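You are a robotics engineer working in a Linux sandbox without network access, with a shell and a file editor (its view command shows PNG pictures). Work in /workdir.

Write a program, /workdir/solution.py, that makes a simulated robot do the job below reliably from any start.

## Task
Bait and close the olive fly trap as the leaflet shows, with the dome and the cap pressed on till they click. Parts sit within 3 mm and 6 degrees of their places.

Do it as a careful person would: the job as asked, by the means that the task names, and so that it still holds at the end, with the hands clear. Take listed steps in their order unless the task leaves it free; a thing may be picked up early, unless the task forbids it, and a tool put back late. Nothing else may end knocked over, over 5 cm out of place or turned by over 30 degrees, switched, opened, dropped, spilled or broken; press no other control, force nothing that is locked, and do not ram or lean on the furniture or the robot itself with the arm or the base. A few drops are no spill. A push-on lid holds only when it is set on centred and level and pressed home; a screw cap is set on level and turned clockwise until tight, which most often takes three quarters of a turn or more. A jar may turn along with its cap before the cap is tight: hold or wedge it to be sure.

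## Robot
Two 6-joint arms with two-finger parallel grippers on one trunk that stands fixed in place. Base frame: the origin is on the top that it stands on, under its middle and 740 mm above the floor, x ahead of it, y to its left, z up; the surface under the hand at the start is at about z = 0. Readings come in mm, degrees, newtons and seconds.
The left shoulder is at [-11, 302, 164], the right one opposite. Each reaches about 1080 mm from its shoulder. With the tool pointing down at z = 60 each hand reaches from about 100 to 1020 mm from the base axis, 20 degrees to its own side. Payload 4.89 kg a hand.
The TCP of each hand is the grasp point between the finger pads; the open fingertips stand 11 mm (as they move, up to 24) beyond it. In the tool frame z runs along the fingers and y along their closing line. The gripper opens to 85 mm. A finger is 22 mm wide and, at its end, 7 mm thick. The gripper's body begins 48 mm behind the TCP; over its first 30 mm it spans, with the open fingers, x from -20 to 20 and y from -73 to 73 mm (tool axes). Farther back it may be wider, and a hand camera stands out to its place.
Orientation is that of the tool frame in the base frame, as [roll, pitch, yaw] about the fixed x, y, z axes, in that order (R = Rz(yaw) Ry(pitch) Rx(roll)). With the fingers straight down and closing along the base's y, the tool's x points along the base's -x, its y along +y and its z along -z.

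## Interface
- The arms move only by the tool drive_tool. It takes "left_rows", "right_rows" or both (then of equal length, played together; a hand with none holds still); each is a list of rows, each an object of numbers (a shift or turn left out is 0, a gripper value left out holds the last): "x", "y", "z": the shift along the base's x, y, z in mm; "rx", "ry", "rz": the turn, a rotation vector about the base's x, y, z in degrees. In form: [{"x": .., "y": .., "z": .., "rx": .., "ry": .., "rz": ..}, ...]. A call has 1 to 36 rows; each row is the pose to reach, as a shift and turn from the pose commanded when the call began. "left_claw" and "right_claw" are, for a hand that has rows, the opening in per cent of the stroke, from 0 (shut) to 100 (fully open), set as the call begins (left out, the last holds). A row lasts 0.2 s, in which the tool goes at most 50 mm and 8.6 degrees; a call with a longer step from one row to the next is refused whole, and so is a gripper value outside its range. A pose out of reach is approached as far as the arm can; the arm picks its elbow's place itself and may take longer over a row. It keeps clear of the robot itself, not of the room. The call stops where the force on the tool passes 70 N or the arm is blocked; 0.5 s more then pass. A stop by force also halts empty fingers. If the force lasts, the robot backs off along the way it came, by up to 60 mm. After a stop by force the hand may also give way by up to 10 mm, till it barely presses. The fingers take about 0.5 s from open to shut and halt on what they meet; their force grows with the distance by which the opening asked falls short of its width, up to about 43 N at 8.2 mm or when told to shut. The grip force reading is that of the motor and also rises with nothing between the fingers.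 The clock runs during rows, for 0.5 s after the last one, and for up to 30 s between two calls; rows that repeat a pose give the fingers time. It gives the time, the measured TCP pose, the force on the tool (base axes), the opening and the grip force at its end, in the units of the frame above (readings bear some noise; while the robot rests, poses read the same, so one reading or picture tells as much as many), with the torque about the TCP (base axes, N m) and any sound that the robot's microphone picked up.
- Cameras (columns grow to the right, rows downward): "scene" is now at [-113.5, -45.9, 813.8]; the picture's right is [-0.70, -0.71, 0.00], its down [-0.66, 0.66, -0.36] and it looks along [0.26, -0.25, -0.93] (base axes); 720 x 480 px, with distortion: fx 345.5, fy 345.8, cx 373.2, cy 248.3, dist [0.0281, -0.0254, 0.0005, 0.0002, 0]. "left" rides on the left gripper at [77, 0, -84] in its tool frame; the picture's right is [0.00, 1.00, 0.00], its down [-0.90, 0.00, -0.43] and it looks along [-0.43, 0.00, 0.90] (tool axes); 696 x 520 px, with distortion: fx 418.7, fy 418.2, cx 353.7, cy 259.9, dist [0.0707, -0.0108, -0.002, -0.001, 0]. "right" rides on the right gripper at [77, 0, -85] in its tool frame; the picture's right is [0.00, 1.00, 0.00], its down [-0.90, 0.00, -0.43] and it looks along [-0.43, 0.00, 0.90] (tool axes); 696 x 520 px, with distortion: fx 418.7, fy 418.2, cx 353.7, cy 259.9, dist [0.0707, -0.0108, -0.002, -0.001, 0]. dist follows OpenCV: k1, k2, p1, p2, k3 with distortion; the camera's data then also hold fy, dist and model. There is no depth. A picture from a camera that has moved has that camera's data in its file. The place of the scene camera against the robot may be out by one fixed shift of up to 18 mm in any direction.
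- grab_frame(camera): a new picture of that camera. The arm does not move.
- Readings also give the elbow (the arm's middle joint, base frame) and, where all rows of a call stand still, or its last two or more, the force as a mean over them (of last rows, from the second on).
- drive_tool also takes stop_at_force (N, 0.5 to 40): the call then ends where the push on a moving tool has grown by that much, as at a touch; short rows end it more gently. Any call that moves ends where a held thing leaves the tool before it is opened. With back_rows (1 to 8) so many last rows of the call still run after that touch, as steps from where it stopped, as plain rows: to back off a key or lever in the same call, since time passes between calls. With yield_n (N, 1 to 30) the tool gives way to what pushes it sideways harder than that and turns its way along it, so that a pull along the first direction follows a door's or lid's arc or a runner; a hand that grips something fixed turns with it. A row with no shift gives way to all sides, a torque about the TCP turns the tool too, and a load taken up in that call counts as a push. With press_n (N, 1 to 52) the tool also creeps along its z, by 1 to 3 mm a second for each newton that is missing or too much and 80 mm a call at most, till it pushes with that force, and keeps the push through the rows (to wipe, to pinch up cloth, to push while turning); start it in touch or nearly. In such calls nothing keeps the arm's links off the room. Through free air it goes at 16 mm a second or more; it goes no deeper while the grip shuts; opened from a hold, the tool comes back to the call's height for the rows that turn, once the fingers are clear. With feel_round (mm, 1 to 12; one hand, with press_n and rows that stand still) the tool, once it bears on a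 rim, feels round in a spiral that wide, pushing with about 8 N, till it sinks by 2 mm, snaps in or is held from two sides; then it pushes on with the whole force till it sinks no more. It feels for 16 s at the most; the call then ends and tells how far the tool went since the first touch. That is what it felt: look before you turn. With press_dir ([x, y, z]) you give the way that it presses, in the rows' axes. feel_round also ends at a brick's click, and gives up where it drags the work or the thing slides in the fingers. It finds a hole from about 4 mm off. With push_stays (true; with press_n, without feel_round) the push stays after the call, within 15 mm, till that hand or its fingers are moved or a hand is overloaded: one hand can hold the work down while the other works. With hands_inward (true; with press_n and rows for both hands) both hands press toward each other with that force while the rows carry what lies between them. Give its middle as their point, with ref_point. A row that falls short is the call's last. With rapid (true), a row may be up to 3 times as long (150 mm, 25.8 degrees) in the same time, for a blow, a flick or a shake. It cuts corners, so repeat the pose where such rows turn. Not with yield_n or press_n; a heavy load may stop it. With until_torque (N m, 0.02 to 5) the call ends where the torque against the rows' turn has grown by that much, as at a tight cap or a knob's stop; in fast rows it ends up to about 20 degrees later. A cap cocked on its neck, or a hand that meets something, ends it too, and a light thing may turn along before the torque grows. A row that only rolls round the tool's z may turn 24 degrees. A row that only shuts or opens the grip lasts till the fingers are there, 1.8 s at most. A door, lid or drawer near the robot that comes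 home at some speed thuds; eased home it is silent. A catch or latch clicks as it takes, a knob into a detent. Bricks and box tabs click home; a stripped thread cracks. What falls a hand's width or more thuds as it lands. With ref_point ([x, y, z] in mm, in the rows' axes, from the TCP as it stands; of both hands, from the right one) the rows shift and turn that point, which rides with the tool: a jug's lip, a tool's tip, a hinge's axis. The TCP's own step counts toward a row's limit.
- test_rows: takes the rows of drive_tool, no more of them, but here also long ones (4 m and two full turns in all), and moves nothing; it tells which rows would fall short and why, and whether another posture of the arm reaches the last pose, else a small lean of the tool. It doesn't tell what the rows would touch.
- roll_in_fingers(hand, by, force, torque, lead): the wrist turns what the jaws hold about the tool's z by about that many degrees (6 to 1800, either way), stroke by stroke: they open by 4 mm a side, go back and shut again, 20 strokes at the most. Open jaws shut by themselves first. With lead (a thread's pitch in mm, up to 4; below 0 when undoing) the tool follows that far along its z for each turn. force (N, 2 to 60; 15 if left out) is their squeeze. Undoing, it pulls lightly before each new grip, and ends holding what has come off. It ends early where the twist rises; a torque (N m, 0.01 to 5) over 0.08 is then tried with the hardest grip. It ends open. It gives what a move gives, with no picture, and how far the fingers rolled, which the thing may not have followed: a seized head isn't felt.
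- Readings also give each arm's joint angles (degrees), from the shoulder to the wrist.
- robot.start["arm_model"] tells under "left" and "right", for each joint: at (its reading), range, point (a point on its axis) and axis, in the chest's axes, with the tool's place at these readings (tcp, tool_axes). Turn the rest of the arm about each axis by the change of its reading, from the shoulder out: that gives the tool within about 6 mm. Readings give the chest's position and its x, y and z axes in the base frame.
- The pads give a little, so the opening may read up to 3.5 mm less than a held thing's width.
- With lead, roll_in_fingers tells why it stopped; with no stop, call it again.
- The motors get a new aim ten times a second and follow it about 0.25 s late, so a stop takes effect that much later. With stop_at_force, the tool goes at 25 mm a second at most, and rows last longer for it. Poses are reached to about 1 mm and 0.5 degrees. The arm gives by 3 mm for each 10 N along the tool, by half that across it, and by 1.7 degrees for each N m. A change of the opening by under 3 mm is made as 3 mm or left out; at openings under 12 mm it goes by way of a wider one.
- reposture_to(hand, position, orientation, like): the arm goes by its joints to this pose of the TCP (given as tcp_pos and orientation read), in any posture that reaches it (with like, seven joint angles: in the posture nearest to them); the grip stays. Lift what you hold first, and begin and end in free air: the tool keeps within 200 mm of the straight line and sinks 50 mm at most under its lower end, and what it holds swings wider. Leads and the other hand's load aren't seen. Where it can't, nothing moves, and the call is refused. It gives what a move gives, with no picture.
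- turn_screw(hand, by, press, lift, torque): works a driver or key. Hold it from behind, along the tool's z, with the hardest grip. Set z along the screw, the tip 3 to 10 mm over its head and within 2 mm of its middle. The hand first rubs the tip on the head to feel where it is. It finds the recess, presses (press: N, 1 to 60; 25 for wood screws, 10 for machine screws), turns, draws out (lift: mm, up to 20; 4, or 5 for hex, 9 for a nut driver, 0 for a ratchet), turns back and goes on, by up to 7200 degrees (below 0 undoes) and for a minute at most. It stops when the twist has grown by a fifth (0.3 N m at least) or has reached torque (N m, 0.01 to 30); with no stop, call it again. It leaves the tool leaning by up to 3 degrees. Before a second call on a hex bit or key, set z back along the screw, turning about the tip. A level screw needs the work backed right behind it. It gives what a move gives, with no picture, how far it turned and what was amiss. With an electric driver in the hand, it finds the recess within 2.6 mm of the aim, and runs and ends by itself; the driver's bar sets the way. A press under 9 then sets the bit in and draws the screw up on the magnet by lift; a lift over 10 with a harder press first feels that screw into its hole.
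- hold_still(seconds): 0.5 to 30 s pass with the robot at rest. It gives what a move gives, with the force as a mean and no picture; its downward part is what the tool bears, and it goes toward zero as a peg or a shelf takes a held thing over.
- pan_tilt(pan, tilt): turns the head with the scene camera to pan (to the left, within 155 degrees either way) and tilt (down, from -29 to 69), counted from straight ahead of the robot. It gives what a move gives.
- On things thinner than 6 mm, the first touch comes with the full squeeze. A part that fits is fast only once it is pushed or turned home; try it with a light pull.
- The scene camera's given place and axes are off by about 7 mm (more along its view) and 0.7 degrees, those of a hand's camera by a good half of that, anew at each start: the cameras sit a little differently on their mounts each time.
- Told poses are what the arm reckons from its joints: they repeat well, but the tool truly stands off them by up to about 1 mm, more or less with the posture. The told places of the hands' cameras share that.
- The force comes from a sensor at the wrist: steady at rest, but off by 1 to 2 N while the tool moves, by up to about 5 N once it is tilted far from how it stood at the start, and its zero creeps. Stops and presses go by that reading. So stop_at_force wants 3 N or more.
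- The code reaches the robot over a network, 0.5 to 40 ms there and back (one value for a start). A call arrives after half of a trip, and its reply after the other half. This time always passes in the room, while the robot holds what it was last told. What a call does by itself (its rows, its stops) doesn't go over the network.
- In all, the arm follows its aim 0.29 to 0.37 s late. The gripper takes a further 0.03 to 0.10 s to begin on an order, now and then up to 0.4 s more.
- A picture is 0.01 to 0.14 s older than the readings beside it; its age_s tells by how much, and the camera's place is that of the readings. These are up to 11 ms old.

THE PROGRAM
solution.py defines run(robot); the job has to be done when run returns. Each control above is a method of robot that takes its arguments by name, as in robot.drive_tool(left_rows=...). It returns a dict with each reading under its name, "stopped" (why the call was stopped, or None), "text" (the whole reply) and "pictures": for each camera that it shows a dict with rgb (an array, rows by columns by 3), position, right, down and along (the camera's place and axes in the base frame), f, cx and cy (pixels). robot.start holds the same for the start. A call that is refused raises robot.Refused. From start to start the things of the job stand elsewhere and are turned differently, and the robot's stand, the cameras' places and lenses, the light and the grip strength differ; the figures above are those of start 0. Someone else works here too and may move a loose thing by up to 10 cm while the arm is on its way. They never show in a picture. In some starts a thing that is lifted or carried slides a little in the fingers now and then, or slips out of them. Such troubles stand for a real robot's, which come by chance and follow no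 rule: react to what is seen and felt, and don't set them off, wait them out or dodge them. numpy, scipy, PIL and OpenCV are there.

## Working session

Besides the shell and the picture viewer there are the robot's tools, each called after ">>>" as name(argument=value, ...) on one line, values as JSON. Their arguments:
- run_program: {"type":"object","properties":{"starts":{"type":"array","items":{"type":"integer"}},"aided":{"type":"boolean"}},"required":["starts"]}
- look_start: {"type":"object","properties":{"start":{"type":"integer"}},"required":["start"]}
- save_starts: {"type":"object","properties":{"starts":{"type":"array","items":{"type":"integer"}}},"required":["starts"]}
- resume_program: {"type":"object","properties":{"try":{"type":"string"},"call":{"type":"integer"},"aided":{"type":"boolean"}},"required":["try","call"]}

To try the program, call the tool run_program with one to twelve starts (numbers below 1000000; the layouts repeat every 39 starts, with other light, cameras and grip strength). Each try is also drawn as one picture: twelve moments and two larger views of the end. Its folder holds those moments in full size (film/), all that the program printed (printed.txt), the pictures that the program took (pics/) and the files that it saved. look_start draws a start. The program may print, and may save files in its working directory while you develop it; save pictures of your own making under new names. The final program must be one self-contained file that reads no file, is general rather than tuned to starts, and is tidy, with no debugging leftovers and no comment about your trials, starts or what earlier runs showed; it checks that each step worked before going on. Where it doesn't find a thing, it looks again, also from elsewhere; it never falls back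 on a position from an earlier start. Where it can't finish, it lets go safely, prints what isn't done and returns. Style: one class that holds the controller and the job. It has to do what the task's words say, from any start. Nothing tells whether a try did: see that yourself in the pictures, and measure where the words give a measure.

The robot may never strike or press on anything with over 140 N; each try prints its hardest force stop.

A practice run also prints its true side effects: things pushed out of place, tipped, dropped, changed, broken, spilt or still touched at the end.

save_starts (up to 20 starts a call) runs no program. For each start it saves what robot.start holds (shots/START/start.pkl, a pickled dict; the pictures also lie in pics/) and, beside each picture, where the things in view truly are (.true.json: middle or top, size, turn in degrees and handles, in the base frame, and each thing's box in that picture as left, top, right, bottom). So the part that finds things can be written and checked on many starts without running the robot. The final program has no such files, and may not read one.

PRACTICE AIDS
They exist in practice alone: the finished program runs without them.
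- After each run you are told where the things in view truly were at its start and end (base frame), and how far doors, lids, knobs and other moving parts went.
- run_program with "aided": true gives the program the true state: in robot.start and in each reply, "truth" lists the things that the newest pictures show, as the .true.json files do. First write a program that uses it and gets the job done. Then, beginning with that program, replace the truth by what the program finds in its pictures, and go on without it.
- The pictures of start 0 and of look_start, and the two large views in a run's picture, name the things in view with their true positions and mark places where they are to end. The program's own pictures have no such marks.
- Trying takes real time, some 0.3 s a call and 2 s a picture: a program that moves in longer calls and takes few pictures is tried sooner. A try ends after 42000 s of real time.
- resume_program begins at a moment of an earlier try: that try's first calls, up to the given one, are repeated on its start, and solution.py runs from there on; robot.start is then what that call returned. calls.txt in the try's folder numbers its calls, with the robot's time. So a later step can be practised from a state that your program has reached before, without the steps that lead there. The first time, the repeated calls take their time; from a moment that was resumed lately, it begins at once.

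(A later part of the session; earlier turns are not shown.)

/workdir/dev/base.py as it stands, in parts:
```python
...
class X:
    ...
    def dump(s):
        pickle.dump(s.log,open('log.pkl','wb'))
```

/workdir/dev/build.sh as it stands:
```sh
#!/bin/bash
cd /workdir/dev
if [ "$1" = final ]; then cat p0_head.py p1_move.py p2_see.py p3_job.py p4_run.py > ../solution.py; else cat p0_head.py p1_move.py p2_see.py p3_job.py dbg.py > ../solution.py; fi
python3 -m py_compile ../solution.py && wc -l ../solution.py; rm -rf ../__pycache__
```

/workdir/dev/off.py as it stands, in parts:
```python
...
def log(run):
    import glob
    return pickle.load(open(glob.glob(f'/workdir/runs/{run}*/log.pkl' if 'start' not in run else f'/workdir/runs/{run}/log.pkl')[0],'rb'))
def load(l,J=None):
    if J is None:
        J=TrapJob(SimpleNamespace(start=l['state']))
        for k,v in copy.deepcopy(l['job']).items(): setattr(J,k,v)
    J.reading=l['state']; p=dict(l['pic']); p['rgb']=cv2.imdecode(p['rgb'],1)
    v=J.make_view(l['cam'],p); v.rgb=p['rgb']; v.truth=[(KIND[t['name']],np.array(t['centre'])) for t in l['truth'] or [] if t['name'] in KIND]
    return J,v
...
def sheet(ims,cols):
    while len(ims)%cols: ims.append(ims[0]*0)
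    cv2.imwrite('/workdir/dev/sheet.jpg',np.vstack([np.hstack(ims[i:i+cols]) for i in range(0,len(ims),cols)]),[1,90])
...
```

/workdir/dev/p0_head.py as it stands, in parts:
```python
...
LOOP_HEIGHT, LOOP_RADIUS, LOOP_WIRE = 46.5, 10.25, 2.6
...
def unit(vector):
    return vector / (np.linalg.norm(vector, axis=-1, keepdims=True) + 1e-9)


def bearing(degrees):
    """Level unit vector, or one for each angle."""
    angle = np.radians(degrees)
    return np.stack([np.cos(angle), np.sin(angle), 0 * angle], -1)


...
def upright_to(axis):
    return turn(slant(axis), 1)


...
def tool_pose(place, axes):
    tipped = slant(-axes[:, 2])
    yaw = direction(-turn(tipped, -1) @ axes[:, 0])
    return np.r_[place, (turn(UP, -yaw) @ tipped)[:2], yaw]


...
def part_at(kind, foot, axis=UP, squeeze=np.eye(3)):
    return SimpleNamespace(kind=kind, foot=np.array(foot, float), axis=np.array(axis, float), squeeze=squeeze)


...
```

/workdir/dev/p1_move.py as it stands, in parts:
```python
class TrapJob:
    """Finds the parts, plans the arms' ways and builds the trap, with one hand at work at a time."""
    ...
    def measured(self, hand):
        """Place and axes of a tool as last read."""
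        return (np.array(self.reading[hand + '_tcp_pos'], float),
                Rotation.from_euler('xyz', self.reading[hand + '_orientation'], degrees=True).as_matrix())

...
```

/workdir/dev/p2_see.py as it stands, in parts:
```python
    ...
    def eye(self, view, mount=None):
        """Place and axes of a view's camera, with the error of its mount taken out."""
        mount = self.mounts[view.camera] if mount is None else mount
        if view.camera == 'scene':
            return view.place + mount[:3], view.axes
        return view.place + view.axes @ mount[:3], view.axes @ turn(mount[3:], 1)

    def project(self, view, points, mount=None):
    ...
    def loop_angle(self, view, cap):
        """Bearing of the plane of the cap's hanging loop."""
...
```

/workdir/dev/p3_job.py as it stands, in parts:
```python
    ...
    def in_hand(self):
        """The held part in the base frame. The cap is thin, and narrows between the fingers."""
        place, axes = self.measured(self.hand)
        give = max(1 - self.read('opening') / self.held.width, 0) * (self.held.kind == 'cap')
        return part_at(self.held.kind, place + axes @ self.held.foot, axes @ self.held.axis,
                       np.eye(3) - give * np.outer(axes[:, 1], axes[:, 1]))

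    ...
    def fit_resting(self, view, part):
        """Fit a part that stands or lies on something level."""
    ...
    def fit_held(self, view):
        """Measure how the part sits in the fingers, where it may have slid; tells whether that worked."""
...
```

```bash
cd /workdir/dev; cat par.sh sim.py | head -150; ./build.sh; ./par.sh 0 | tail -45
```

```text
#!/bin/bash
cd /workdir/dev; export OMP_NUM_THREADS=1 OPENBLAS_NUM_THREADS=1
python3 sim.py 0 19 "$@" > s1.txt 2>&1 &  python3 sim.py 20 38 "$@" > s2.txt 2>&1; wait; cat s1.txt s2.txt | sed "s/^/s$1 /" | cut -c1-330
"""Kinematic dry run of the planner: python3 sim.py first last seed [drop]"""
import sys,pickle,time,io,contextlib,traceback
from plan_test import *
np.set_printoptions(precision=0,suppress=True,linewidth=200)
class Refused(Exception): pass
class Sim(TrapJob):
    def __init__(s,n,seed,drop):
        s.rng=rng=np.random.default_rng(seed*100+n); W=world(n)
        super().__init__(SimpleNamespace(start=dict(st),Refused=Refused,pan_tilt=lambda **k:None))
        s.true=W.loose; s.tb=W.bowl; s.tl=W.leaflet; s.tc=W.cups; s.ev=[]; s.worst=[99,99]; s.drop=drop; s.rowsn=0; s.grasped=None
        if seed:
            things=s.true+[s.tb]
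            for k in rng.permutation(len(things))[:3]:
                p=things[k]
                for _ in range(50):
                    q=p.foot+bearing(rng.uniform(0,360))*rng.uniform(30,100); r=extent(p.kind)[0]
                    if s.ok(q,r,p): p.foot=q; break
            s.tc=s.tc+rng.uniform(0,120)
        if drop:
            p=s.true[rng.integers(len(s.true))]; t=rng.choice(FALLS[p.kind][:2]); q=resting(p.kind,p.foot,t,rng.uniform(0,360)); p.foot,p.axis=q.foot,q.axis; s.ev.append(f'[{p.kind} {t} {p.foot[:2]}]')
        s.aims={'left':np.array([560,100.,450,0,0,0]),'right':np.array([560,-280.,450,0,0,0])}; s.sync()
    def ok(s,q,r,p):
        return (all(apart(q,o.foot)>r+extent(o.kind)[0]+25 for o in s.true+[s.tb] if o is not p) and (q-s.tl.foot)@bearing(s.tl.yaw)<-r-30
          and all(apart(q,sh)>r+(115 if p.kind=='bowl' else 100) for sh in SHOULDERS.values()) and apart(q,0*q)>r+75 and q[0]>-20+r and q[1]>-560)
    def sync(s):
        for h,a in s.aims.items():
            s.reading[h+'_tcp_pos']=a[:3].copy(); s.reading[h+'_orientation']=Rotation.from_matrix(tool_axes(a)).as_euler('xyz',degrees=True)
    def drive(s,poses,opening=None,loaded=False,**k):
        s.rowsn+=len(poses)
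        if opening is not None: s.reading[s.hand+'_opening']=opening
        P=np.r_[[s.aims[s.hand]],poses]; U=s.unwound(P)
        if abs(np.diff(U[:,5])).max()>8.6: s.ev.append('YAWJUMP')
        if s.bowl:
            g,m=s.room(s.hand,poses,s.read('opening'),s.held)
            if m.min()<s.worst[1]: s.worst[1]=m.min(); s.where=(sys._getframe(3).f_code.co_name,s.hand,poses[m.argmin()])
        s.aims[s.hand]=poses[-1].copy(); s.sync(); return True
    def in_reach(s,poses): return s.room(s.hand,poses,30,things=[])[1].min()>-10
    def look(s,c=None): return SimpleNamespace(axes=np.column_stack([UP,UP,bearing(s.aims[s.hand][5])]))
    def spot_leaflet(s,v): s.tl.score=1; return s.tl
    def take_stock(s,v):
        s.loose=list(s.true); s.bowl=s.tb
    def find_again(s,v,p): s.take_stock(v); return min((o for o in s.loose if o.kind==p.kind),key=lambda o:apart(o.foot,p.foot))
    def find_trap(s,v): s.cups=s.tc; return True
    def fit_held(s,v): return True
    def fit_on_trap(s,v,k): p=s.last; p.support=1; return p
    def refine(s,v,p,*a,**k): p.support=1; return p
    def centre_on(s,v,p): return p
    def loop_angle(s,v,c): return s.rng.uniform(0,180)
    def overlap(s,v,p): return SimpleNamespace(bare=float(p.foot[0]>120))
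    def lower(s,goal,*a,**k): s.drive(s.line(s.aims[s.hand],goal)); return 0
    def press(s): return True
    def push(s): return 0
    def close_on(s,grip,w,h):
        s.held=grip; s.reading[s.hand+'_opening']=grip.width; m=middle(s.in_hand()); p=min(s.true,key=lambda o:np.linalg.norm(middle(o)-m))
        assert np.linalg.norm(middle(p)-m)<1 and abs(p.axis@s.in_hand().axis)>.999,'grasp'
        s.true=[o for o in s.true if o is not p]; s.ev.append(s.hand[0].upper()+grip.kind[0]+(f'{grip.lean}>{grip.tilt}' if not grip.sound else '')); s.rise(h)
    def release(s,sp,h):
        s.last=p=s.in_hand()
        if not s.on_trap(p):
            assert abs(surface(p,5)[:,2].min())<.5 and np.linalg.norm(p.foot-s.loose[-1].foot)<1,'set'; s.true.append(s.loose[-1])
        super().release(sp,h)
if __name__=='__main__':
  a=[int(x) for x in sys.argv[1:]]; bad=0
  for n in range(a[0],a[1]+1):
    J=Sim(n,a[2],len(a)>3 and a[3]); t=time.time(); o=io.StringIO()
    try:
        with contextlib.redirect_stdout(o): J.run()
    except Exception: o.write(traceback.format_exc(limit=-3))
    L=o.getvalue().strip().split('\n'); ok=len(J.done)==7
    if not ok or len(L)>1 or J.worst[1]<-3 or len(J.ev)>7+2*(len(a)>3) or 'v' in __import__('os').environ.get('V',''):
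        print(n,'OK ' if ok else 'BAD',' '.join(J.ev),f'rows {J.rowsn} m{J.worst[1]:.0f}',J.where if J.worst[1]<-3 else '',f'{time.time()-t:.0f}s',list(dict.fromkeys(x.replace('Setback: ','') for x in L[:-1]+L[-1:]*(not ok))),flush=True)
1489 ../solution.py
s0 1 OK  Rt Rt Lt Lc15>0 Ld Lb Ll Lc rows 796 m10  2s []
s0 2 OK  Rt Rt Rt Rd Rb Rl Rc15>0 Lc rows 734 m6  2s []
s0 13 OK  Rt Rt Lt Rc0>0 Ld Lb Ll Lc rows 903 m5  3s []
s0 19 OK  Rt Rt Rt-30>0 Lt Rd Rb Rl Rc rows 812 m1  3s []
s0 20 OK  Lt Lt Lt Ld15>0 Lc15>0 Ld Lb Ll Lc rows 850 m7  4s []
s0 24 OK  Lt Lt Lt Rd0>0 Ld Lb Ll Lc rows 1052 m4  4s []
s0 25 OK  Rt Lt Rt0>0 Lt Rl0>0 Ld Lb Ll Lc rows 1030 m2  4s []
s0 27 OK  Lt Lt Lt Rb0>0 Rc15>0 Ld Lb Ll Lc rows 957 m3  4s []
s0 32 OK  Rt Rt Lt Rc0>0 Ld Lb Ll Lc rows 865 m6  5s []
s0 38 OK  Rt Lt Lt Ll-15>0 Rc15>0 Ld Lb Ll Lc rows 1023 m6  4s []
```

```bash
cd /workdir/dev; ./build.sh final; cp ../solution.py final_a.py; tail -5 ../solution.py
```

```text
1430 ../solution.py
        print(f"Not done: {', '.join(undone)}." if undone else 'The trap is baited and closed.')


def run(robot):
    TrapJob(robot).run()
```

>>> run_program(starts=[195,196,197,198,199,200,201,202,203,204,205,206], aided=false)

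```text
start 195: the program ran to its end; ended at 329 s after 278 calls; force stops 0; side effects: none; picture: runs/026_start195/film.png
truly, at the start (base frame, mm): fly trap bowl middle [334.0, -50.0, 22.0], turned 142.0 degrees; bait tablet middle [253.0, -178.0, 11.0], turned 36.0 degrees; bait tablet middle [143.0, -243.0, 11.0], turned 36.0 degrees; bait tablet middle [176.0, -306.0, 11.0], turned 170.0 degrees; lure basket middle [182.0, 41.0, 19.0], turned 4.0 degrees; scent lure middle [409.0, -154.0, 22.0], turned -167.0 degrees; clear trap dome middle [278.0, -382.0, 48.0], turned 21.0 degrees; hanger cap middle [320.0, -224.0, 29.0], turned -138.0 degrees; taped carton of refills middle [806.0, -269.0, 55.0], turned -50.0 degrees; leaflet middle [488.0, 72.0, 133.0], turned -45.0 degrees
truly, at the end (base frame, mm): fly trap bowl middle [334.0, -50.0, 22.0], turned 142.0 degrees; bait tablet middle [361.0, -14.0, 15.0], turned -13.0 degrees; bait tablet middle [351.0, -90.0, 15.0], turned -19.0 degrees; bait tablet middle [290.0, -45.0, 15.0], turned 87.0 degrees; lure basket middle [334.0, -50.0, 118.0], turned 11.0 degrees; clear trap dome middle [334.0, -50.0, 82.0], turned 46.0 degrees; hanger cap middle [334.0, -50.0, 147.0], turned -98.0 degrees
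The trap is baited and closed.

start 196: the program ran to its end; ended at 351 s after 306 calls; force stops 0; side effects: none; picture: runs/026_start196/film.png
truly, at the start (base frame, mm): fly trap bowl middle [272.0, -279.0, 22.0], turned -80.0 degrees; bait tablet middle [341.0, -85.0, 11.0], turned 168.0 degrees; bait tablet middle [118.0, -126.0, 11.0], turned 131.0 degrees; bait tablet middle [141.0, -169.0, 11.0], turned 11.0 degrees; lure basket middle [186.0, -43.0, 19.0], turned 110.0 degrees; scent lure middle [363.0, -194.0, 22.0], turned 5.0 degrees; clear trap dome middle [500.0, -229.0, 48.0], turned -73.0 degrees; hanger cap middle [435.0, -409.0, 29.0], turned -172.0 degrees; leaflet middle [542.0, 41.0, 133.0], turned -46.0 degrees
truly, at the end (base frame, mm): fly trap bowl middle [271.0, -278.0, 22.0], turned -80.0 degrees; bait tablet middle [286.0, -237.0, 15.0], turned 133.0 degrees; bait tablet middle [229.0, -287.0, 15.0], turned -23.0 degrees; bait tablet middle [300.0, -312.0, 15.0], turned -130.0 degrees; lure basket middle [271.0, -278.0, 118.0], turned 106.0 degrees; clear trap dome middle [271.0, -278.0, 82.0], turned -92.0 degrees; hanger cap middle [271.0, -278.0, 147.0], turned -138.0 degrees
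The trap is baited and closed.

start 197: the program ran to its end; ended at 310 s after 281 calls; force stops 0; side effects: none; picture: runs/026_start197/film.png
truly, at the start (base frame, mm): fly trap bowl middle [436.0, -254.0, 22.0], turned -85.0 degrees; bait tablet middle [399.0, -79.0, 11.0], turned 108.0 degrees; bait tablet middle [304.0, 68.0, 11.0], turned 32.0 degrees; bait tablet middle [439.0, -130.0, 11.0], turned -176.0 degrees; lure basket middle [254.0, -67.0, 19.0], turned 109.0 degrees; scent lure middle [348.0, -41.0, 22.0], turned 30.0 degrees; clear trap dome middle [249.0, -240.0, 48.0], turned 118.0 degrees; hanger cap middle [296.0, -455.0, 29.0], turned 116.0 degrees; taped carton of refills middle [630.0, -610.0, 55.0], turned -95.0 degrees; leaflet middle [645.0, -202.0, 133.0], turned -90.0 degrees
truly, at the end (base frame, mm): fly trap bowl middle [437.0, -256.0, 22.0], turned -85.0 degrees; bait tablet middle [463.0, -292.0, 15.0], turned 114.0 degrees; bait tablet middle [393.0, -260.0, 15.0], turned 166.0 degrees; bait tablet middle [455.0, -215.0, 15.0], turned -66.0 degrees; lure basket middle [437.0, -255.0, 118.0], turned 113.0 degrees; scent lure middle [437.0, -256.0, 125.0], turned 34.0 degrees; clear trap dome middle [437.0, -256.0, 82.0], turned 122.0 degrees; hanger cap middle [437.0, -256.0, 147.0], turned 94.0 degrees; leaflet middle [645.0, -202.0, 133.0], turned -90.0 degrees
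The trap is baited and closed.

start 198: the program ran to its end; ended at 301 s after 262 calls; force stops 0; side effects: none; picture: runs/026_start198/film.png
truly, at the start (base frame, mm): fly trap bowl middle [153.0, 30.0, 22.0], turned -101.0 degrees; bait tablet middle [359.0, 159.0, 11.0], turned -39.0 degrees; bait tablet middle [308.0, 60.0, 11.0], turned 122.0 degrees; bait tablet middle [368.0, 291.0, 11.0], turned -122.0 degrees; lure basket middle [318.0, 232.0, 19.0], turned 44.0 degrees; scent lure middle [340.0, -74.0, 22.0], turned 109.0 degrees; clear trap dome middle [142.0, -185.0, 48.0], turned 105.0 degrees; hanger cap middle [379.0, -292.0, 29.0], turned -53.0 degrees; leaflet middle [656.0, -24.0, 133.0], turned -91.0 degrees; coil of garden wire middle [630.0, 400.0, 10.0], turned -90.0 degrees; taped carton of refills middle [630.0, -410.0, 55.0], turned -95.0 degrees
truly, at the end (base frame, mm): fly trap bowl middle [152.0, 30.0, 22.0], turned -101.0 degrees; bait tablet middle [167.0, -12.0, 15.0], turned -155.0 degrees; bait tablet middle [182.0, 63.0, 15.0], turned -10.0 degrees; bait tablet middle [109.0, 38.0, 15.0], turned 121.0 degrees; lure basket middle [152.0, 30.0, 118.0], turned 36.0 degrees; scent lure middle [152.0, 31.0, 125.0], turned 100.0 degrees; clear trap dome middle [152.0, 30.0, 82.0], turned 108.0 degrees; hanger cap middle [152.0, 30.0, 147.0], turned -93.0 degrees; taped carton of refills middle [630.0, -410.0, 55.0], turned -95.0 degrees
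The trap is baited and closed.

start 199: the program ran to its end; ended at 319 s after 276 calls; force stops 0; side effects: none; picture: runs/026_start199/film.png
truly, at the start (base frame, mm): fly trap bowl middle [242.0, -217.0, 22.0], turned -54.0 degrees; bait tablet middle [102.0, -177.0, 11.0], turned -143.0 degrees; bait tablet middle [5.0, -121.0, 11.0], turned -37.0 degrees; bait tablet middle [260.0, 60.0, 11.0], turned 95.0 degrees; lure basket middle [248.0, -12.0, 19.0], turned -153.0 degrees; scent lure middle [383.0, -324.0, 22.0], turned 16.0 degrees; clear trap dome middle [419.0, -130.0, 48.0], turned -3.0 degrees; hanger cap middle [440.0, -444.0, 29.0], turned -165.0 degrees; leaflet middle [536.0, 42.0, 133.0], turned -45.0 degrees; taped carton of refills middle [806.0, -269.0, 55.0], turned -50.0 degrees
truly, at the end (base frame, mm): fly trap bowl middle [242.0, -216.0, 22.0], turned -54.0 degrees; bait tablet middle [207.0, -243.0, 15.0], turned 87.0 degrees; bait tablet middle [237.0, -172.0, 15.0], turned -38.0 degrees; bait tablet middle [282.0, -234.0, 15.0], turned -18.0 degrees; lure basket middle [242.0, -216.0, 118.0], turned 154.0 degrees; scent lure middle [242.0, -216.0, 125.0], turned 7.0 degrees; clear trap dome middle [242.0, -216.0, 82.0], turned -12.0 degrees; hanger cap middle [242.0, -216.0, 147.0], turned -55.0 degrees
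The trap is baited and closed.

start 200: the program ran to its end; ended at 336 s after 284 calls; force stops 0; side effects: none; picture: runs/026_start200/film.png
truly, at the start (base frame, mm): fly trap bowl middle [243.0, 108.0, 22.0], turned 177.0 degrees; bait tablet middle [247.0, -18.0, 11.0], turned 135.0 degrees; bait tablet middle [224.0, -188.0, 11.0], turned 81.0 degrees; bait tablet middle [322.0, -215.0, 11.0], turned -56.0 degrees; lure basket middle [376.0, -177.0, 19.0], turned 1.0 degrees; clear trap dome middle [343.0, -473.0, 48.0], turned -91.0 degrees; hanger cap middle [443.0, -328.0, 29.0], turned 17.0 degrees; leaflet middle [658.0, -194.0, 133.0], turned -88.0 degrees; coil of garden wire middle [630.0, 200.0, 10.0], turned -90.0 degrees; taped carton of refills middle [630.0, -610.0, 55.0], turned -95.0 degrees
truly, at the end (base frame, mm): fly trap bowl middle [243.0, 107.0, 22.0], turned 177.0 degrees; bait tablet middle [246.0, 150.0, 15.0], turned 163.0 degrees; bait tablet middle [204.0, 87.0, 15.0], turned -53.0 degrees; bait tablet middle [281.0, 83.0, 15.0], turned -149.0 degrees; lure basket middle [242.0, 106.0, 118.0], turned -4.0 degrees; clear trap dome middle [243.0, 107.0, 82.0], turned -94.0 degrees; hanger cap middle [243.0, 107.0, 147.0], turned 55.0 degrees
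The trap is baited and closed.

start 201: the program ran to its end; ended at 322 s after 277 calls; force stops 0; side effects: none; picture: runs/026_start201/film.png
truly, at the start (base frame, mm): fly trap bowl middle [190.0, 85.0, 22.0], turned -95.0 degrees; bait tablet middle [273.0, 199.0, 11.0], turned -52.0 degrees; bait tablet middle [326.0, 225.0, 11.0], turned 92.0 degrees; bait tablet middle [78.0, 108.0, 11.0], turned 15.0 degrees; lure basket middle [298.0, 314.0, 19.0], turned 75.0 degrees; scent lure middle [196.0, -52.0, 22.0], turned 112.0 degrees; clear trap dome middle [139.0, -160.0, 48.0], turned -10.0 degrees; hanger cap middle [293.0, -213.0, 29.0], turned 100.0 degrees; leaflet middle [628.0, 122.0, 133.0], turned -84.0 degrees; coil of garden wire middle [630.0, 500.0, 10.0], turned -90.0 degrees
truly, at the end (base frame, mm): fly trap bowl middle [190.0, 83.0, 22.0], turned -95.0 degrees; bait tablet middle [209.0, 43.0, 15.0], turned -162.0 degrees; bait tablet middle [215.0, 119.0, 15.0], turned 88.0 degrees; bait tablet middle [146.0, 86.0, 15.0], turned -114.0 degrees; lure basket middle [191.0, 83.0, 118.0], turned 174.0 degrees; clear trap dome middle [190.0, 83.0, 82.0], turned -14.0 degrees; hanger cap middle [190.0, 83.0, 147.0], turned 87.0 degrees
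The trap is baited and closed.

start 202: the program ran to its end; ended at 353 s after 305 calls; force stops 0; side effects: none; picture: runs/026_start202/film.png
truly, at the start (base frame, mm): fly trap bowl middle [454.0, -215.0, 22.0], turned 78.0 degrees; bait tablet middle [301.0, -124.0, 11.0], turned -174.0 degrees; bait tablet middle [337.0, 158.0, 11.0], turned 15.0 degrees; bait tablet middle [203.0, -213.0, 11.0], turned 169.0 degrees; lure basket middle [269.0, -40.0, 19.0], turned -178.0 degrees; scent lure middle [246.0, -161.0, 22.0], turned 94.0 degrees; clear trap dome middle [219.0, -369.0, 48.0], turned 45.0 degrees; hanger cap middle [446.0, -402.0, 29.0], turned 90.0 degrees; taped carton of refills middle [630.0, -510.0, 55.0], turned -95.0 degrees; leaflet middle [657.0, -115.0, 133.0], turned -87.0 degrees; coil of garden wire middle [630.0, 300.0, 10.0], turned -90.0 degrees
truly, at the end (base frame, mm): fly trap bowl middle [454.0, -216.0, 22.0], turned 78.0 degrees; bait tablet middle [497.0, -225.0, 15.0], turned 127.0 degrees; bait tablet middle [440.0, -174.0, 15.0], turned 137.0 degrees; bait tablet middle [425.0, -249.0, 15.0], turned 112.0 degrees; lure basket middle [454.0, -216.0, 118.0], turned -160.0 degrees; scent lure middle [454.0, -216.0, 125.0], turned 93.0 degrees; clear trap dome middle [454.0, -216.0, 82.0], turned 48.0 degrees; hanger cap middle [454.0, -216.0, 147.0], turned 74.0 degrees; leaflet middle [657.0, -115.0, 133.0], turned -87.0 degrees
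Setback: the basket slipped out of the fingers.
The trap is baited and closed.

start 203: the program ran to its end; ended at 344 s after 297 calls; force stops 0; side effects: none; picture: runs/026_start203/film.png
truly, at the start (base frame, mm): fly trap bowl middle [274.0, -166.0, 22.0], turned -111.0 degrees; bait tablet middle [323.0, -37.0, 11.0], turned -143.0 degrees; bait tablet middle [125.0, -116.0, 11.0], turned 89.0 degrees; bait tablet middle [115.0, 81.0, 11.0], turned -24.0 degrees; lure basket middle [181.0, -273.0, 19.0], turned -96.0 degrees; scent lure middle [-20.0, -188.0, 22.0], turned -158.0 degrees; clear trap dome middle [477.0, -261.0, 48.0], turned 40.0 degrees; hanger cap middle [374.0, -425.0, 29.0], turned -82.0 degrees; leaflet middle [496.0, 68.0, 133.0], turned -44.0 degrees; taped carton of refills middle [806.0, -269.0, 55.0], turned -50.0 degrees
truly, at the end (base frame, mm): fly trap bowl middle [275.0, -167.0, 22.0], turned -111.0 degrees; bait tablet middle [310.0, -140.0, 15.0], turned 150.0 degrees; bait tablet middle [234.0, -151.0, 15.0], turned -157.0 degrees; bait tablet middle [282.0, -212.0, 15.0], turned 143.0 degrees; lure basket middle [276.0, -167.0, 118.0], turned 4.0 degrees; scent lure middle [276.0, -167.0, 125.0], turned -145.0 degrees; clear trap dome middle [275.0, -167.0, 82.0], turned 47.0 degrees; hanger cap middle [275.0, -167.0, 147.0], turned -47.0 degrees
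Setback: the tablet slipped out of the fingers.
The trap is baited and closed.

start 204: the program ran to its end; ended at 330 s after 283 calls; force stops 0; side effects: none; picture: runs/026_start204/film.png
truly, at the start (base frame, mm): fly trap bowl middle [267.0, -223.0, 22.0], turned -42.0 degrees; bait tablet middle [273.0, 11.0, 11.0], turned -111.0 degrees; bait tablet middle [270.0, -76.0, 11.0], turned 63.0 degrees; lure basket middle [17.0, -98.0, 19.0], turned 32.0 degrees; scent lure middle [143.0, -50.0, 22.0], turned -175.0 degrees; clear trap dome middle [375.0, -362.0, 48.0], turned -106.0 degrees; hanger cap middle [496.0, -503.0, 29.0], turned 109.0 degrees; leaflet middle [524.0, 13.0, 133.0], turned -35.0 degrees; taped carton of refills middle [806.0, -269.0, 55.0], turned -50.0 degrees
truly, at the end (base frame, mm): fly trap bowl middle [267.0, -224.0, 22.0], turned -41.0 degrees; bait tablet middle [238.0, -257.0, 15.0], turned -154.0 degrees; bait tablet middle [310.0, -232.0, 15.0], turned 140.0 degrees; bait tablet middle [253.0, -181.0, 15.0], turned 48.0 degrees; lure basket middle [267.0, -224.0, 118.0], turned 34.0 degrees; scent lure middle [268.0, -224.0, 125.0], turned -172.0 degrees; clear trap dome middle [267.0, -224.0, 82.0], turned -103.0 degrees; hanger cap middle [267.0, -224.0, 147.0], turned 77.0 degrees
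The trap is baited and closed.

start 205: the program ran to its end; ended at 323 s after 283 calls; force stops 0; side effects: none; picture: runs/026_start205/film.png
truly, at the start (base frame, mm): fly trap bowl middle [229.0, -12.0, 22.0], turned 56.0 degrees; bait tablet middle [329.0, -251.0, 11.0], turned 163.0 degrees; bait tablet middle [190.0, -129.0, 11.0], turned 122.0 degrees; bait tablet middle [116.0, -223.0, 11.0], turned 121.0 degrees; lure basket middle [3.0, -129.0, 19.0], turned 40.0 degrees; scent lure middle [335.0, -194.0, 22.0], turned -10.0 degrees; clear trap dome middle [542.0, -496.0, 48.0], turned 23.0 degrees; hanger cap middle [596.0, -333.0, 29.0], turned -178.0 degrees; leaflet middle [553.0, 31.0, 133.0], turned -45.0 degrees
truly, at the end (base frame, mm): fly trap bowl middle [228.0, -12.0, 22.0], turned 57.0 degrees; bait tablet middle [265.0, -36.0, 15.0], turned 54.0 degrees; bait tablet middle [230.0, 32.0, 15.0], turned 101.0 degrees; bait tablet middle [188.0, -32.0, 15.0], turned -18.0 degrees; clear trap dome middle [228.0, -12.0, 82.0], turned 80.0 degrees; hanger cap middle [228.0, -12.0, 147.0], turned 178.0 degrees
The trap is baited and closed.

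start 206: the program ran to its end; ended at 332 s after 280 calls; force stops 0; side effects: none; picture: runs/026_start206/film.png
truly, at the start (base frame, mm): fly trap bowl middle [270.0, -166.0, 22.0], turned -35.0 degrees; bait tablet middle [194.0, -91.0, 11.0], turned -137.0 degrees; bait tablet middle [138.0, -295.0, 11.0], turned -109.0 degrees; bait tablet middle [174.0, -32.0, 11.0], turned 13.0 degrees; lure basket middle [100.0, -174.0, 19.0], turned -127.0 degrees; scent lure middle [451.0, -291.0, 22.0], turned -8.0 degrees; clear trap dome middle [328.0, -385.0, 48.0], turned 148.0 degrees; hanger cap middle [609.0, -292.0, 29.0], turned -135.0 degrees; leaflet middle [516.0, 39.0, 133.0], turned -40.0 degrees; taped carton of refills middle [806.0, -269.0, 55.0], turned -50.0 degrees
truly, at the end (base frame, mm): fly trap bowl middle [272.0, -167.0, 22.0], turned -35.0 degrees; bait tablet middle [316.0, -170.0, 15.0], turned 95.0 degrees; bait tablet middle [246.0, -203.0, 15.0], turned -129.0 degrees; bait tablet middle [254.0, -128.0, 15.0], turned 21.0 degrees; lure basket middle [272.0, -167.0, 118.0], turned -131.0 degrees; scent lure middle [272.0, -167.0, 125.0], turned -11.0 degrees; clear trap dome middle [272.0, -167.0, 82.0], turned 144.0 degrees; hanger cap middle [272.0, -167.0, 147.0], turned -106.0 degrees
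The trap is baited and closed.
```

```bash
cd /workdir; ls runs/026_start206/pics | tail -30 | tr '\n' ' '; tail -45 runs/026_start206/calls.txt | cut -c1-220; cat dev/off.py
```

```text
175_left.json 175_left.png 202_scene.json 202_scene.png 205_left.json 205_left.png 208_left.json 208_left.png 216_left.json 216_left.png 235_left.json 235_left.png 238_scene.json 238_scene.png 241_left.json 241_left.png 244_left.json 244_left.png 252_left.json 252_left.png 273_left.json 273_left.png 275_scene.json 275_scene.png 283_right.json 283_right.png 286_right.json 286_right.png 294_right.json 294_right.png 236 269.4 s drive_tool
237 270.3 s drive_tool
238 271.4 s drive_tool
239 273.1 s drive_tool
240 274.9 s drive_tool
241 274.9 s grab_frame
242 276.1 s pan_tilt
243 276.1 s grab_frame
244 276.6 s test_rows
245 280.7 s drive_tool
246 280.8 s test_rows
247 285.9 s drive_tool
248 290.6 s drive_tool
249 293.5 s drive_tool
250 293.6 s grab_frame
251 293.7 s test_rows
252 295.8 s drive_tool
253 295.9 s grab_frame
254 297.3 s drive_tool
255 301.2 s drive_tool
256 302.9 s drive_tool
257 304.2 s drive_tool
258 304.3 s test_rows
259 309.3 s drive_tool
260 309.3 s grab_frame
261 311.0 s drive_tool
262 311.9 s drive_tool
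263 312.8 s drive_tool
264 313.7 s drive_tool
265 314.6 s drive_tool
266 315.5 s drive_tool
267 316.4 s drive_tool
268 317.3 s drive_tool
269 318.2 s drive_tool
270 319.2 s drive_tool
271 320.1 s drive_tool
272 321.0 s drive_tool
273 321.9 s drive_tool
274 322.8 s drive_tool
275 323.7 s drive_tool
276 324.8 s drive_tool
277 327.0 s drive_tool
278 328.7 s drive_tool
279 328.7 s test_rows
280 332.2 s drive_tool
import sys,pickle,time,copy
src=''.join(open(f'/workdir/dev/{f}.py').read() for f in ('p0_head','p1_move','p2_see','p3_job'))
exec(compile(src,'sol','exec'))
np.set_printoptions(precision=2,suppress=True,linewidth=200)
KIND={'fly trap bowl':'bowl','bait tablet':'tablet','lure basket':'basket','scent lure':'lure','clear trap dome':'dome','hanger cap':'cap'}
def log(run):
    import glob
    return pickle.load(open(glob.glob(f'/workdir/runs/{run}*/log.pkl' if 'start' not in run else f'/workdir/runs/{run}/log.pkl')[0],'rb'))
def load(l,J=None):
    if J is None:
        J=TrapJob(SimpleNamespace(start=l['state']))
        for k,v in copy.deepcopy(l['job']).items(): setattr(J,k,v)
    J.reading=l['state']; p=dict(l['pic']); p['rgb']=cv2.imdecode(p['rgb'],1)
    v=J.make_view(l['cam'],p); v.rgb=p['rgb']; v.truth=[(KIND[t['name']],np.array(t['centre'])) for t in l['truth'] or [] if t['name'] in KIND]
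    return J,v
def overlay(J,v,parts,size=480,others=()):
    pts=np.concatenate([J.silhouette(v,p) for p in parts]); c=(pts.min(0)+pts.max(0))/2; h=(pts.max(0)-pts.min(0)).max()/2+10; s=size/2/h
    M=np.array([[s,0,size/2-s*c[0]],[0,s,size/2-s*c[1]]]); im=cv2.warpAffine(np.ascontiguousarray(v.rgb[:,:,::-1]),M,(size,size),flags=cv2.INTER_CUBIC)
    im=(255*(im/255.)**.7).astype(np.uint8)
    for p in parts:
        t=J.trace(v,p,1,[o for o in others if o is not p]); uv=J.project(v,p.foot+t.local@upright_to(p.axis).T)
        for q,m,w in zip(uv,((uv-t.pixels)*t.normals).sum(1),t.weight):
            cv2.circle(im,tuple(((q-c)*s+size/2).round().astype(int)),1,(255,0,0) if abs(m)<1.2 and w>.2 else (255,0,255),-1)
    return im
def sheet(ims,cols):
    while len(ims)%cols: ims.append(ims[0]*0)
    cv2.imwrite('/workdir/dev/sheet.jpg',np.vstack([np.hstack(ims[i:i+cols]) for i in range(0,len(ims),cols)]),[1,90])
if __name__=='__main__':
    # off.py cols scale run:i,j run:k ...
    ims=[]; sc=float(sys.argv[2])
    for a in sys.argv[3:]:
        r,idx=a.split(':'); L=log(r)
        for i in map(int,idx.split(',')):
            im=cv2.resize(np.ascontiguousarray(cv2.imdecode(L[i]['pic']['rgb'],1)[:,:,::-1]),(int(696*sc),int(520*sc)),interpolation=cv2.INTER_AREA)
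            cv2.putText(im,f'{r[-7:]}:{i}',(5,16),0,.5,(255,0,255),2); ims.append(im)
    sheet(ims,int(sys.argv[1]))
```

View /workdir/runs/026_start206/film.png

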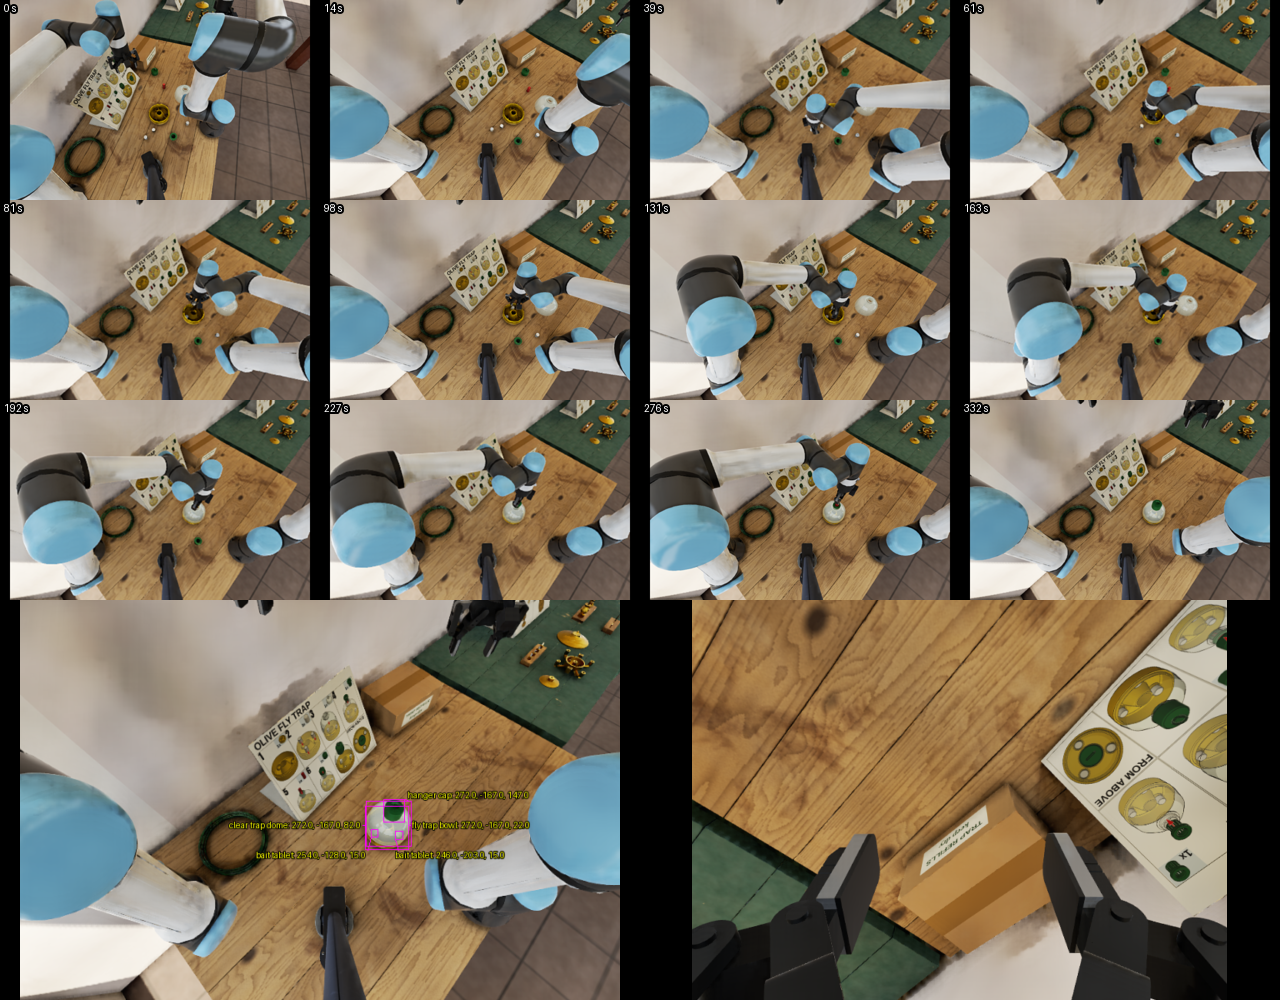

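```bash
cd /workdir; ls runs/026_start198/pics | grep png | tail -5; cat runs/026_start206/pics/286_right.json | head -c 900; python3 - <<'E'
import cv2,glob,numpy as np
ims=[]
for r in ('206','198'):
    fs=sorted(glob.glob(f'runs/026_start{r}/pics/*.png'))[-3:]
    ims.append(np.hstack([cv2.imread(f)[60:460,130:570] for f in fs]))
im=np.vstack(ims); cv2.imwrite('dev/sheet.jpg',(255*(im/255.)**.6).astype(np.uint8))
E
```

```text
257_right.png
260_scene.png
263_right.png
266_right.png
274_right.png
{"position": [536.5, -311.1, 176.5], "right": [-0.2552, 0.9669, 0.0037], "down": [0.8747, 0.2292, 0.427], "along": [0.4121, 0.1122, -0.9042], "f": 418.7, "cx": 353.7, "cy": 259.9, "fy": 418.2, "dist": [0.0707, -0.0108, -0.002, -0.001, 0], "model": "radial", "age_s": 0.029}
```

View /workdir/dev/sheet.jpg

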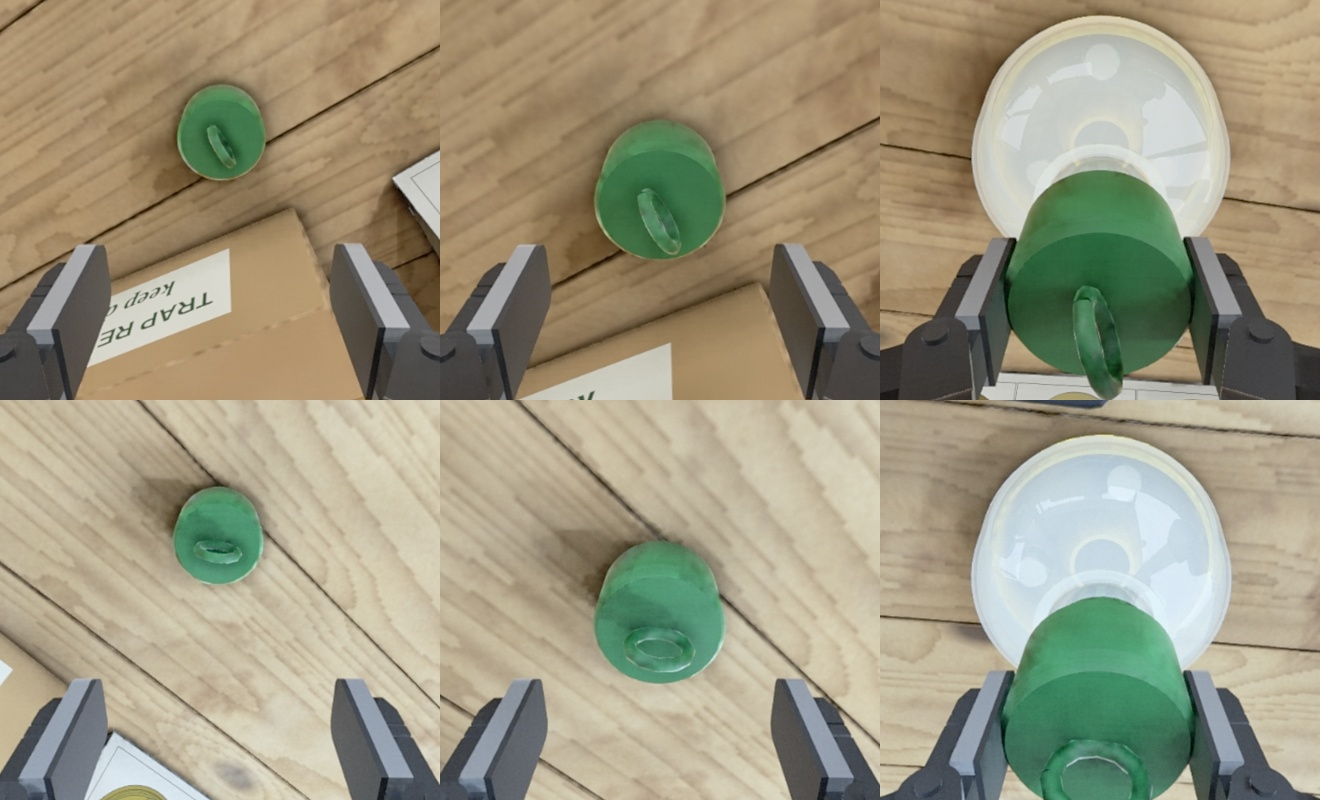

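```bash
cd /workdir/dev; cat > loopchk.py <<'E'
from off import *
import glob
for run in sorted(glob.glob('/workdir/runs/02[2-5]_start*')):
    try: L=pickle.load(open(run+'/log.pkl','rb'))
    except Exception: continue
    out=[]
    for i,l in enumerate(L):
        h=l['job']['held']
        if h and h.kind=='cap' and h.sound and l['cam']!='scene' and len(l['job']['done'])==6:
            J,v=load(l); t=[x for x in l['truth'] if x['name']=='hanger cap']
            if not t: continue
            key=[k for k in t[0] if 'turn' in k or 'yaw' in k][0]
            yaw=tool_pose(*J.measured(J.hand))[5]; old=h.loop+yaw
            J.fit_held(v); a=J.loop_angle(v,J.in_hand())
            w=lambda x:(x+90)%180-90
            out.append(f'rel {w(h.loop):4.0f} before {w(old-t[0][key]):5.1f} inhand {w(a-t[0][key]):5.1f}')
    print(run[-11:],' | '.join(out))
E
python3 loopchk.py
```

```text
022_start16 rel  -10 before   2.0 inhand   2.0
022_start17 rel  -15 before   1.2 inhand   5.0
022_start18 rel   22 before  -1.4 inhand   1.0
022_start19 
022_start21 rel    0 before  -2.0 inhand   0.0
022_start22 rel   31 before  -0.1 inhand   2.0
022_start23 rel  -83 before  -3.9 inhand   0.0
022_start24 rel   49 before   0.8 inhand  -1.0
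022_start25 rel  -52 before  -1.2 inhand  -3.0
022_start27 rel  -71 before  -1.3 inhand  -3.0
024_start19 rel   29 before   0.1 inhand   0.0
024_start26 rel  -79 before  -2.0 inhand  -8.0
024_start28 rel  -28 before  -1.8 inhand   0.0
024_start29 rel  -32 before   1.1 inhand  -3.0
024_start30 rel  -85 before   1.0 inhand  -3.0
024_start31 rel   64 before   1.8 inhand   2.0
024_start32 rel   29 before   0.1 inhand   2.0
024_start33 rel  -37 before   0.0 inhand  -2.0
024_start35 rel  -11 before   0.2 inhand   2.0
024_start36 rel  -90 before  -2.2 inhand   8.0
024_start37 rel   14 before  -0.2 inhand -12.0
024_start38 rel   43 before   1.0 inhand  -1.0
/025_start0 rel  -83 before  -0.7 inhand   9.0
025_start17 
025_start26 rel   49 before   3.0 inhand   1.0
025_start29 
025_start30 
025_start35 
```

```bash
cd /workdir; cat > dev/capturn.py <<'E'
import json,glob,numpy as np,re,sys
T={195:(-138,-98,142),196:(-172,-138,-80),197:(116,94,-85),198:(-53,-93,-101),199:(-165,-55,-54),200:(17,55,177),201:(100,87,-95),202:(90,74,78),203:(-82,-47,-111),204:(109,77,-41),205:(-178,178,57),206:(-135,-106,-35)}
for n,(a,b,c) in T.items():
    fs=sorted(glob.glob(f'runs/026_start{n}/pics/*.json'))[-2:]
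    y=[np.degrees(np.arctan2(*json.load(open(f))['right'][1::-1]))-90 for f in fs]
    w=lambda x,m=360:(x+m/2)%m-m/2
    print(n,f'rel {w(a-y[0],180):.0f} tool turned {w(y[1]-y[0]):.1f} cap turned {w(b-a):.0f} slip {w(b-a-y[1]+y[0]):.1f} err {w(b-c,60):.0f}')
E
python3 dev/capturn.py
```

```text
195 rel 72 tool turned 37.8 cap turned 40 slip 2.2 err 0
196 rel 38 tool turned 32.3 cap turned 34 slip 1.7 err 2
197 rel -49 tool turned -23.8 cap turned -22 slip 1.8 err -1
198 rel 82 tool turned -39.4 cap turned -40 slip -0.6 err 8
199 rel -45 tool turned 109.9 cap turned 110 slip 0.1 err -1
200 rel 62 tool turned 38.1 cap turned 38 slip -0.1 err -2
201 rel -50 tool turned -13.7 cap turned -13 slip 0.7 err 2
202 rel 60 tool turned -15.8 cap turned -16 slip -0.2 err -4
203 rel 83 tool turned 35.9 cap turned 35 slip -0.9 err 4
204 rel 34 tool turned -31.9 cap turned -32 slip -0.1 err -2
205 rel -58 tool turned -4.4 cap turned -4 slip 0.4 err 1
206 rel 30 tool turned 39.9 cap turned 29 slip -10.9 err -11
```

```bash
cd /workdir/dev; cat > loopset.py <<'E'
from off import *
import glob
S=[]
for run in sorted(glob.glob('/workdir/runs/0[12][0-9]_start*')):
    try: L=pickle.load(open(run+'/log.pkl','rb'))
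    except Exception: continue
    for i,l in enumerate(L):
      try:
        if l['cam']=='scene' or len(l['job']['done'])!=6: continue
        t=[x for x in l['truth'] if x['name']=='hanger cap']
        if not t: continue
        key=[k for k in t[0] if 'turn' in k or 'yaw' in k][0]; c=np.array(t[0]['centre'])
        h=l['job']['held']; J,v=load(l)
        if np.linalg.norm(c-v.place)>215 or not J.mounts[l['cam']].any(): continue
        if h:
            if not getattr(h,'sound',True) or not J.fit_held(v): continue
            p=J.in_hand()
        else:
            if abs(c[2]-29)>1: continue
            p=J.fit_resting(v,part_at('cap',c*[1,1,0]))
            if p.support<.6: continue
        yaw=tool_pose(*J.measured(J.hand))[5]
        for k in ('masks','free','open'): delattr(v,k)
        v.tone=v.tone.astype(np.float16)
        S.append(dict(run=run[-11:],i=i,held=bool(h),v=v,p=p,mounts=J.mounts,true=t[0][key],rel=(t[0][key]-yaw+90)%180-90))
      except Exception as e: pass
print(len(S),sum(s['held'] for s in S)); pickle.dump(S,open('loopset.pkl','wb'))
E
python3 loopset.py; cat > loopshow.py <<'E'
from off import *
S=pickle.load(open('loopset.pkl','rb')); J=TrapJob.__new__(TrapJob); ims=[]
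for s in [s for s in S if s['held']][-30:][::2]+[s for s in S if not s['held']][-10:]:
    J.mounts=s['mounts']; v=s['v']; cap=s['p']
    c=J.project(v,cap.foot+LOOP_HEIGHT*cap.axis); h=17*v.focus[0]/np.linalg.norm(cap.foot+46*cap.axis-v.place); sc=130/h
    M=np.array([[sc,0,130-sc*c[0]],[0,sc,130-sc*c[1]]]); im=cv2.warpAffine(np.ascontiguousarray(v.rgb[:,:,::-1]),M,(260,260),flags=cv2.INTER_CUBIC); im=(255*(im/255.)**.55).astype(np.uint8)
    around=np.radians(np.arange(-30,211,10))[:,None]; level=bearing(s['true'])@upright_to(cap.axis).T
    core=cap.foot+LOOP_HEIGHT*cap.axis+LOOP_RADIUS*(level*np.cos(around)+cap.axis*np.sin(around))
    side=unit(np.cross(cap.axis*np.cos(around)-level*np.sin(around),core-J.eye(v)[0]))
    for sg in (1,-1):
        for q in J.project(v,core+sg*LOOP_WIRE*side): cv2.circle(im,tuple(((q-c)*sc+130).round().astype(int)),1,(255,0,255),-1)
    cv2.putText(im,f"{s['run'][-2:]} {s['rel']:.0f}",(3,14),0,.5,(255,255,255),1); ims.append(im)
sheet(ims,5)
E
python3 loopshow.py
```

```text
91 45
```

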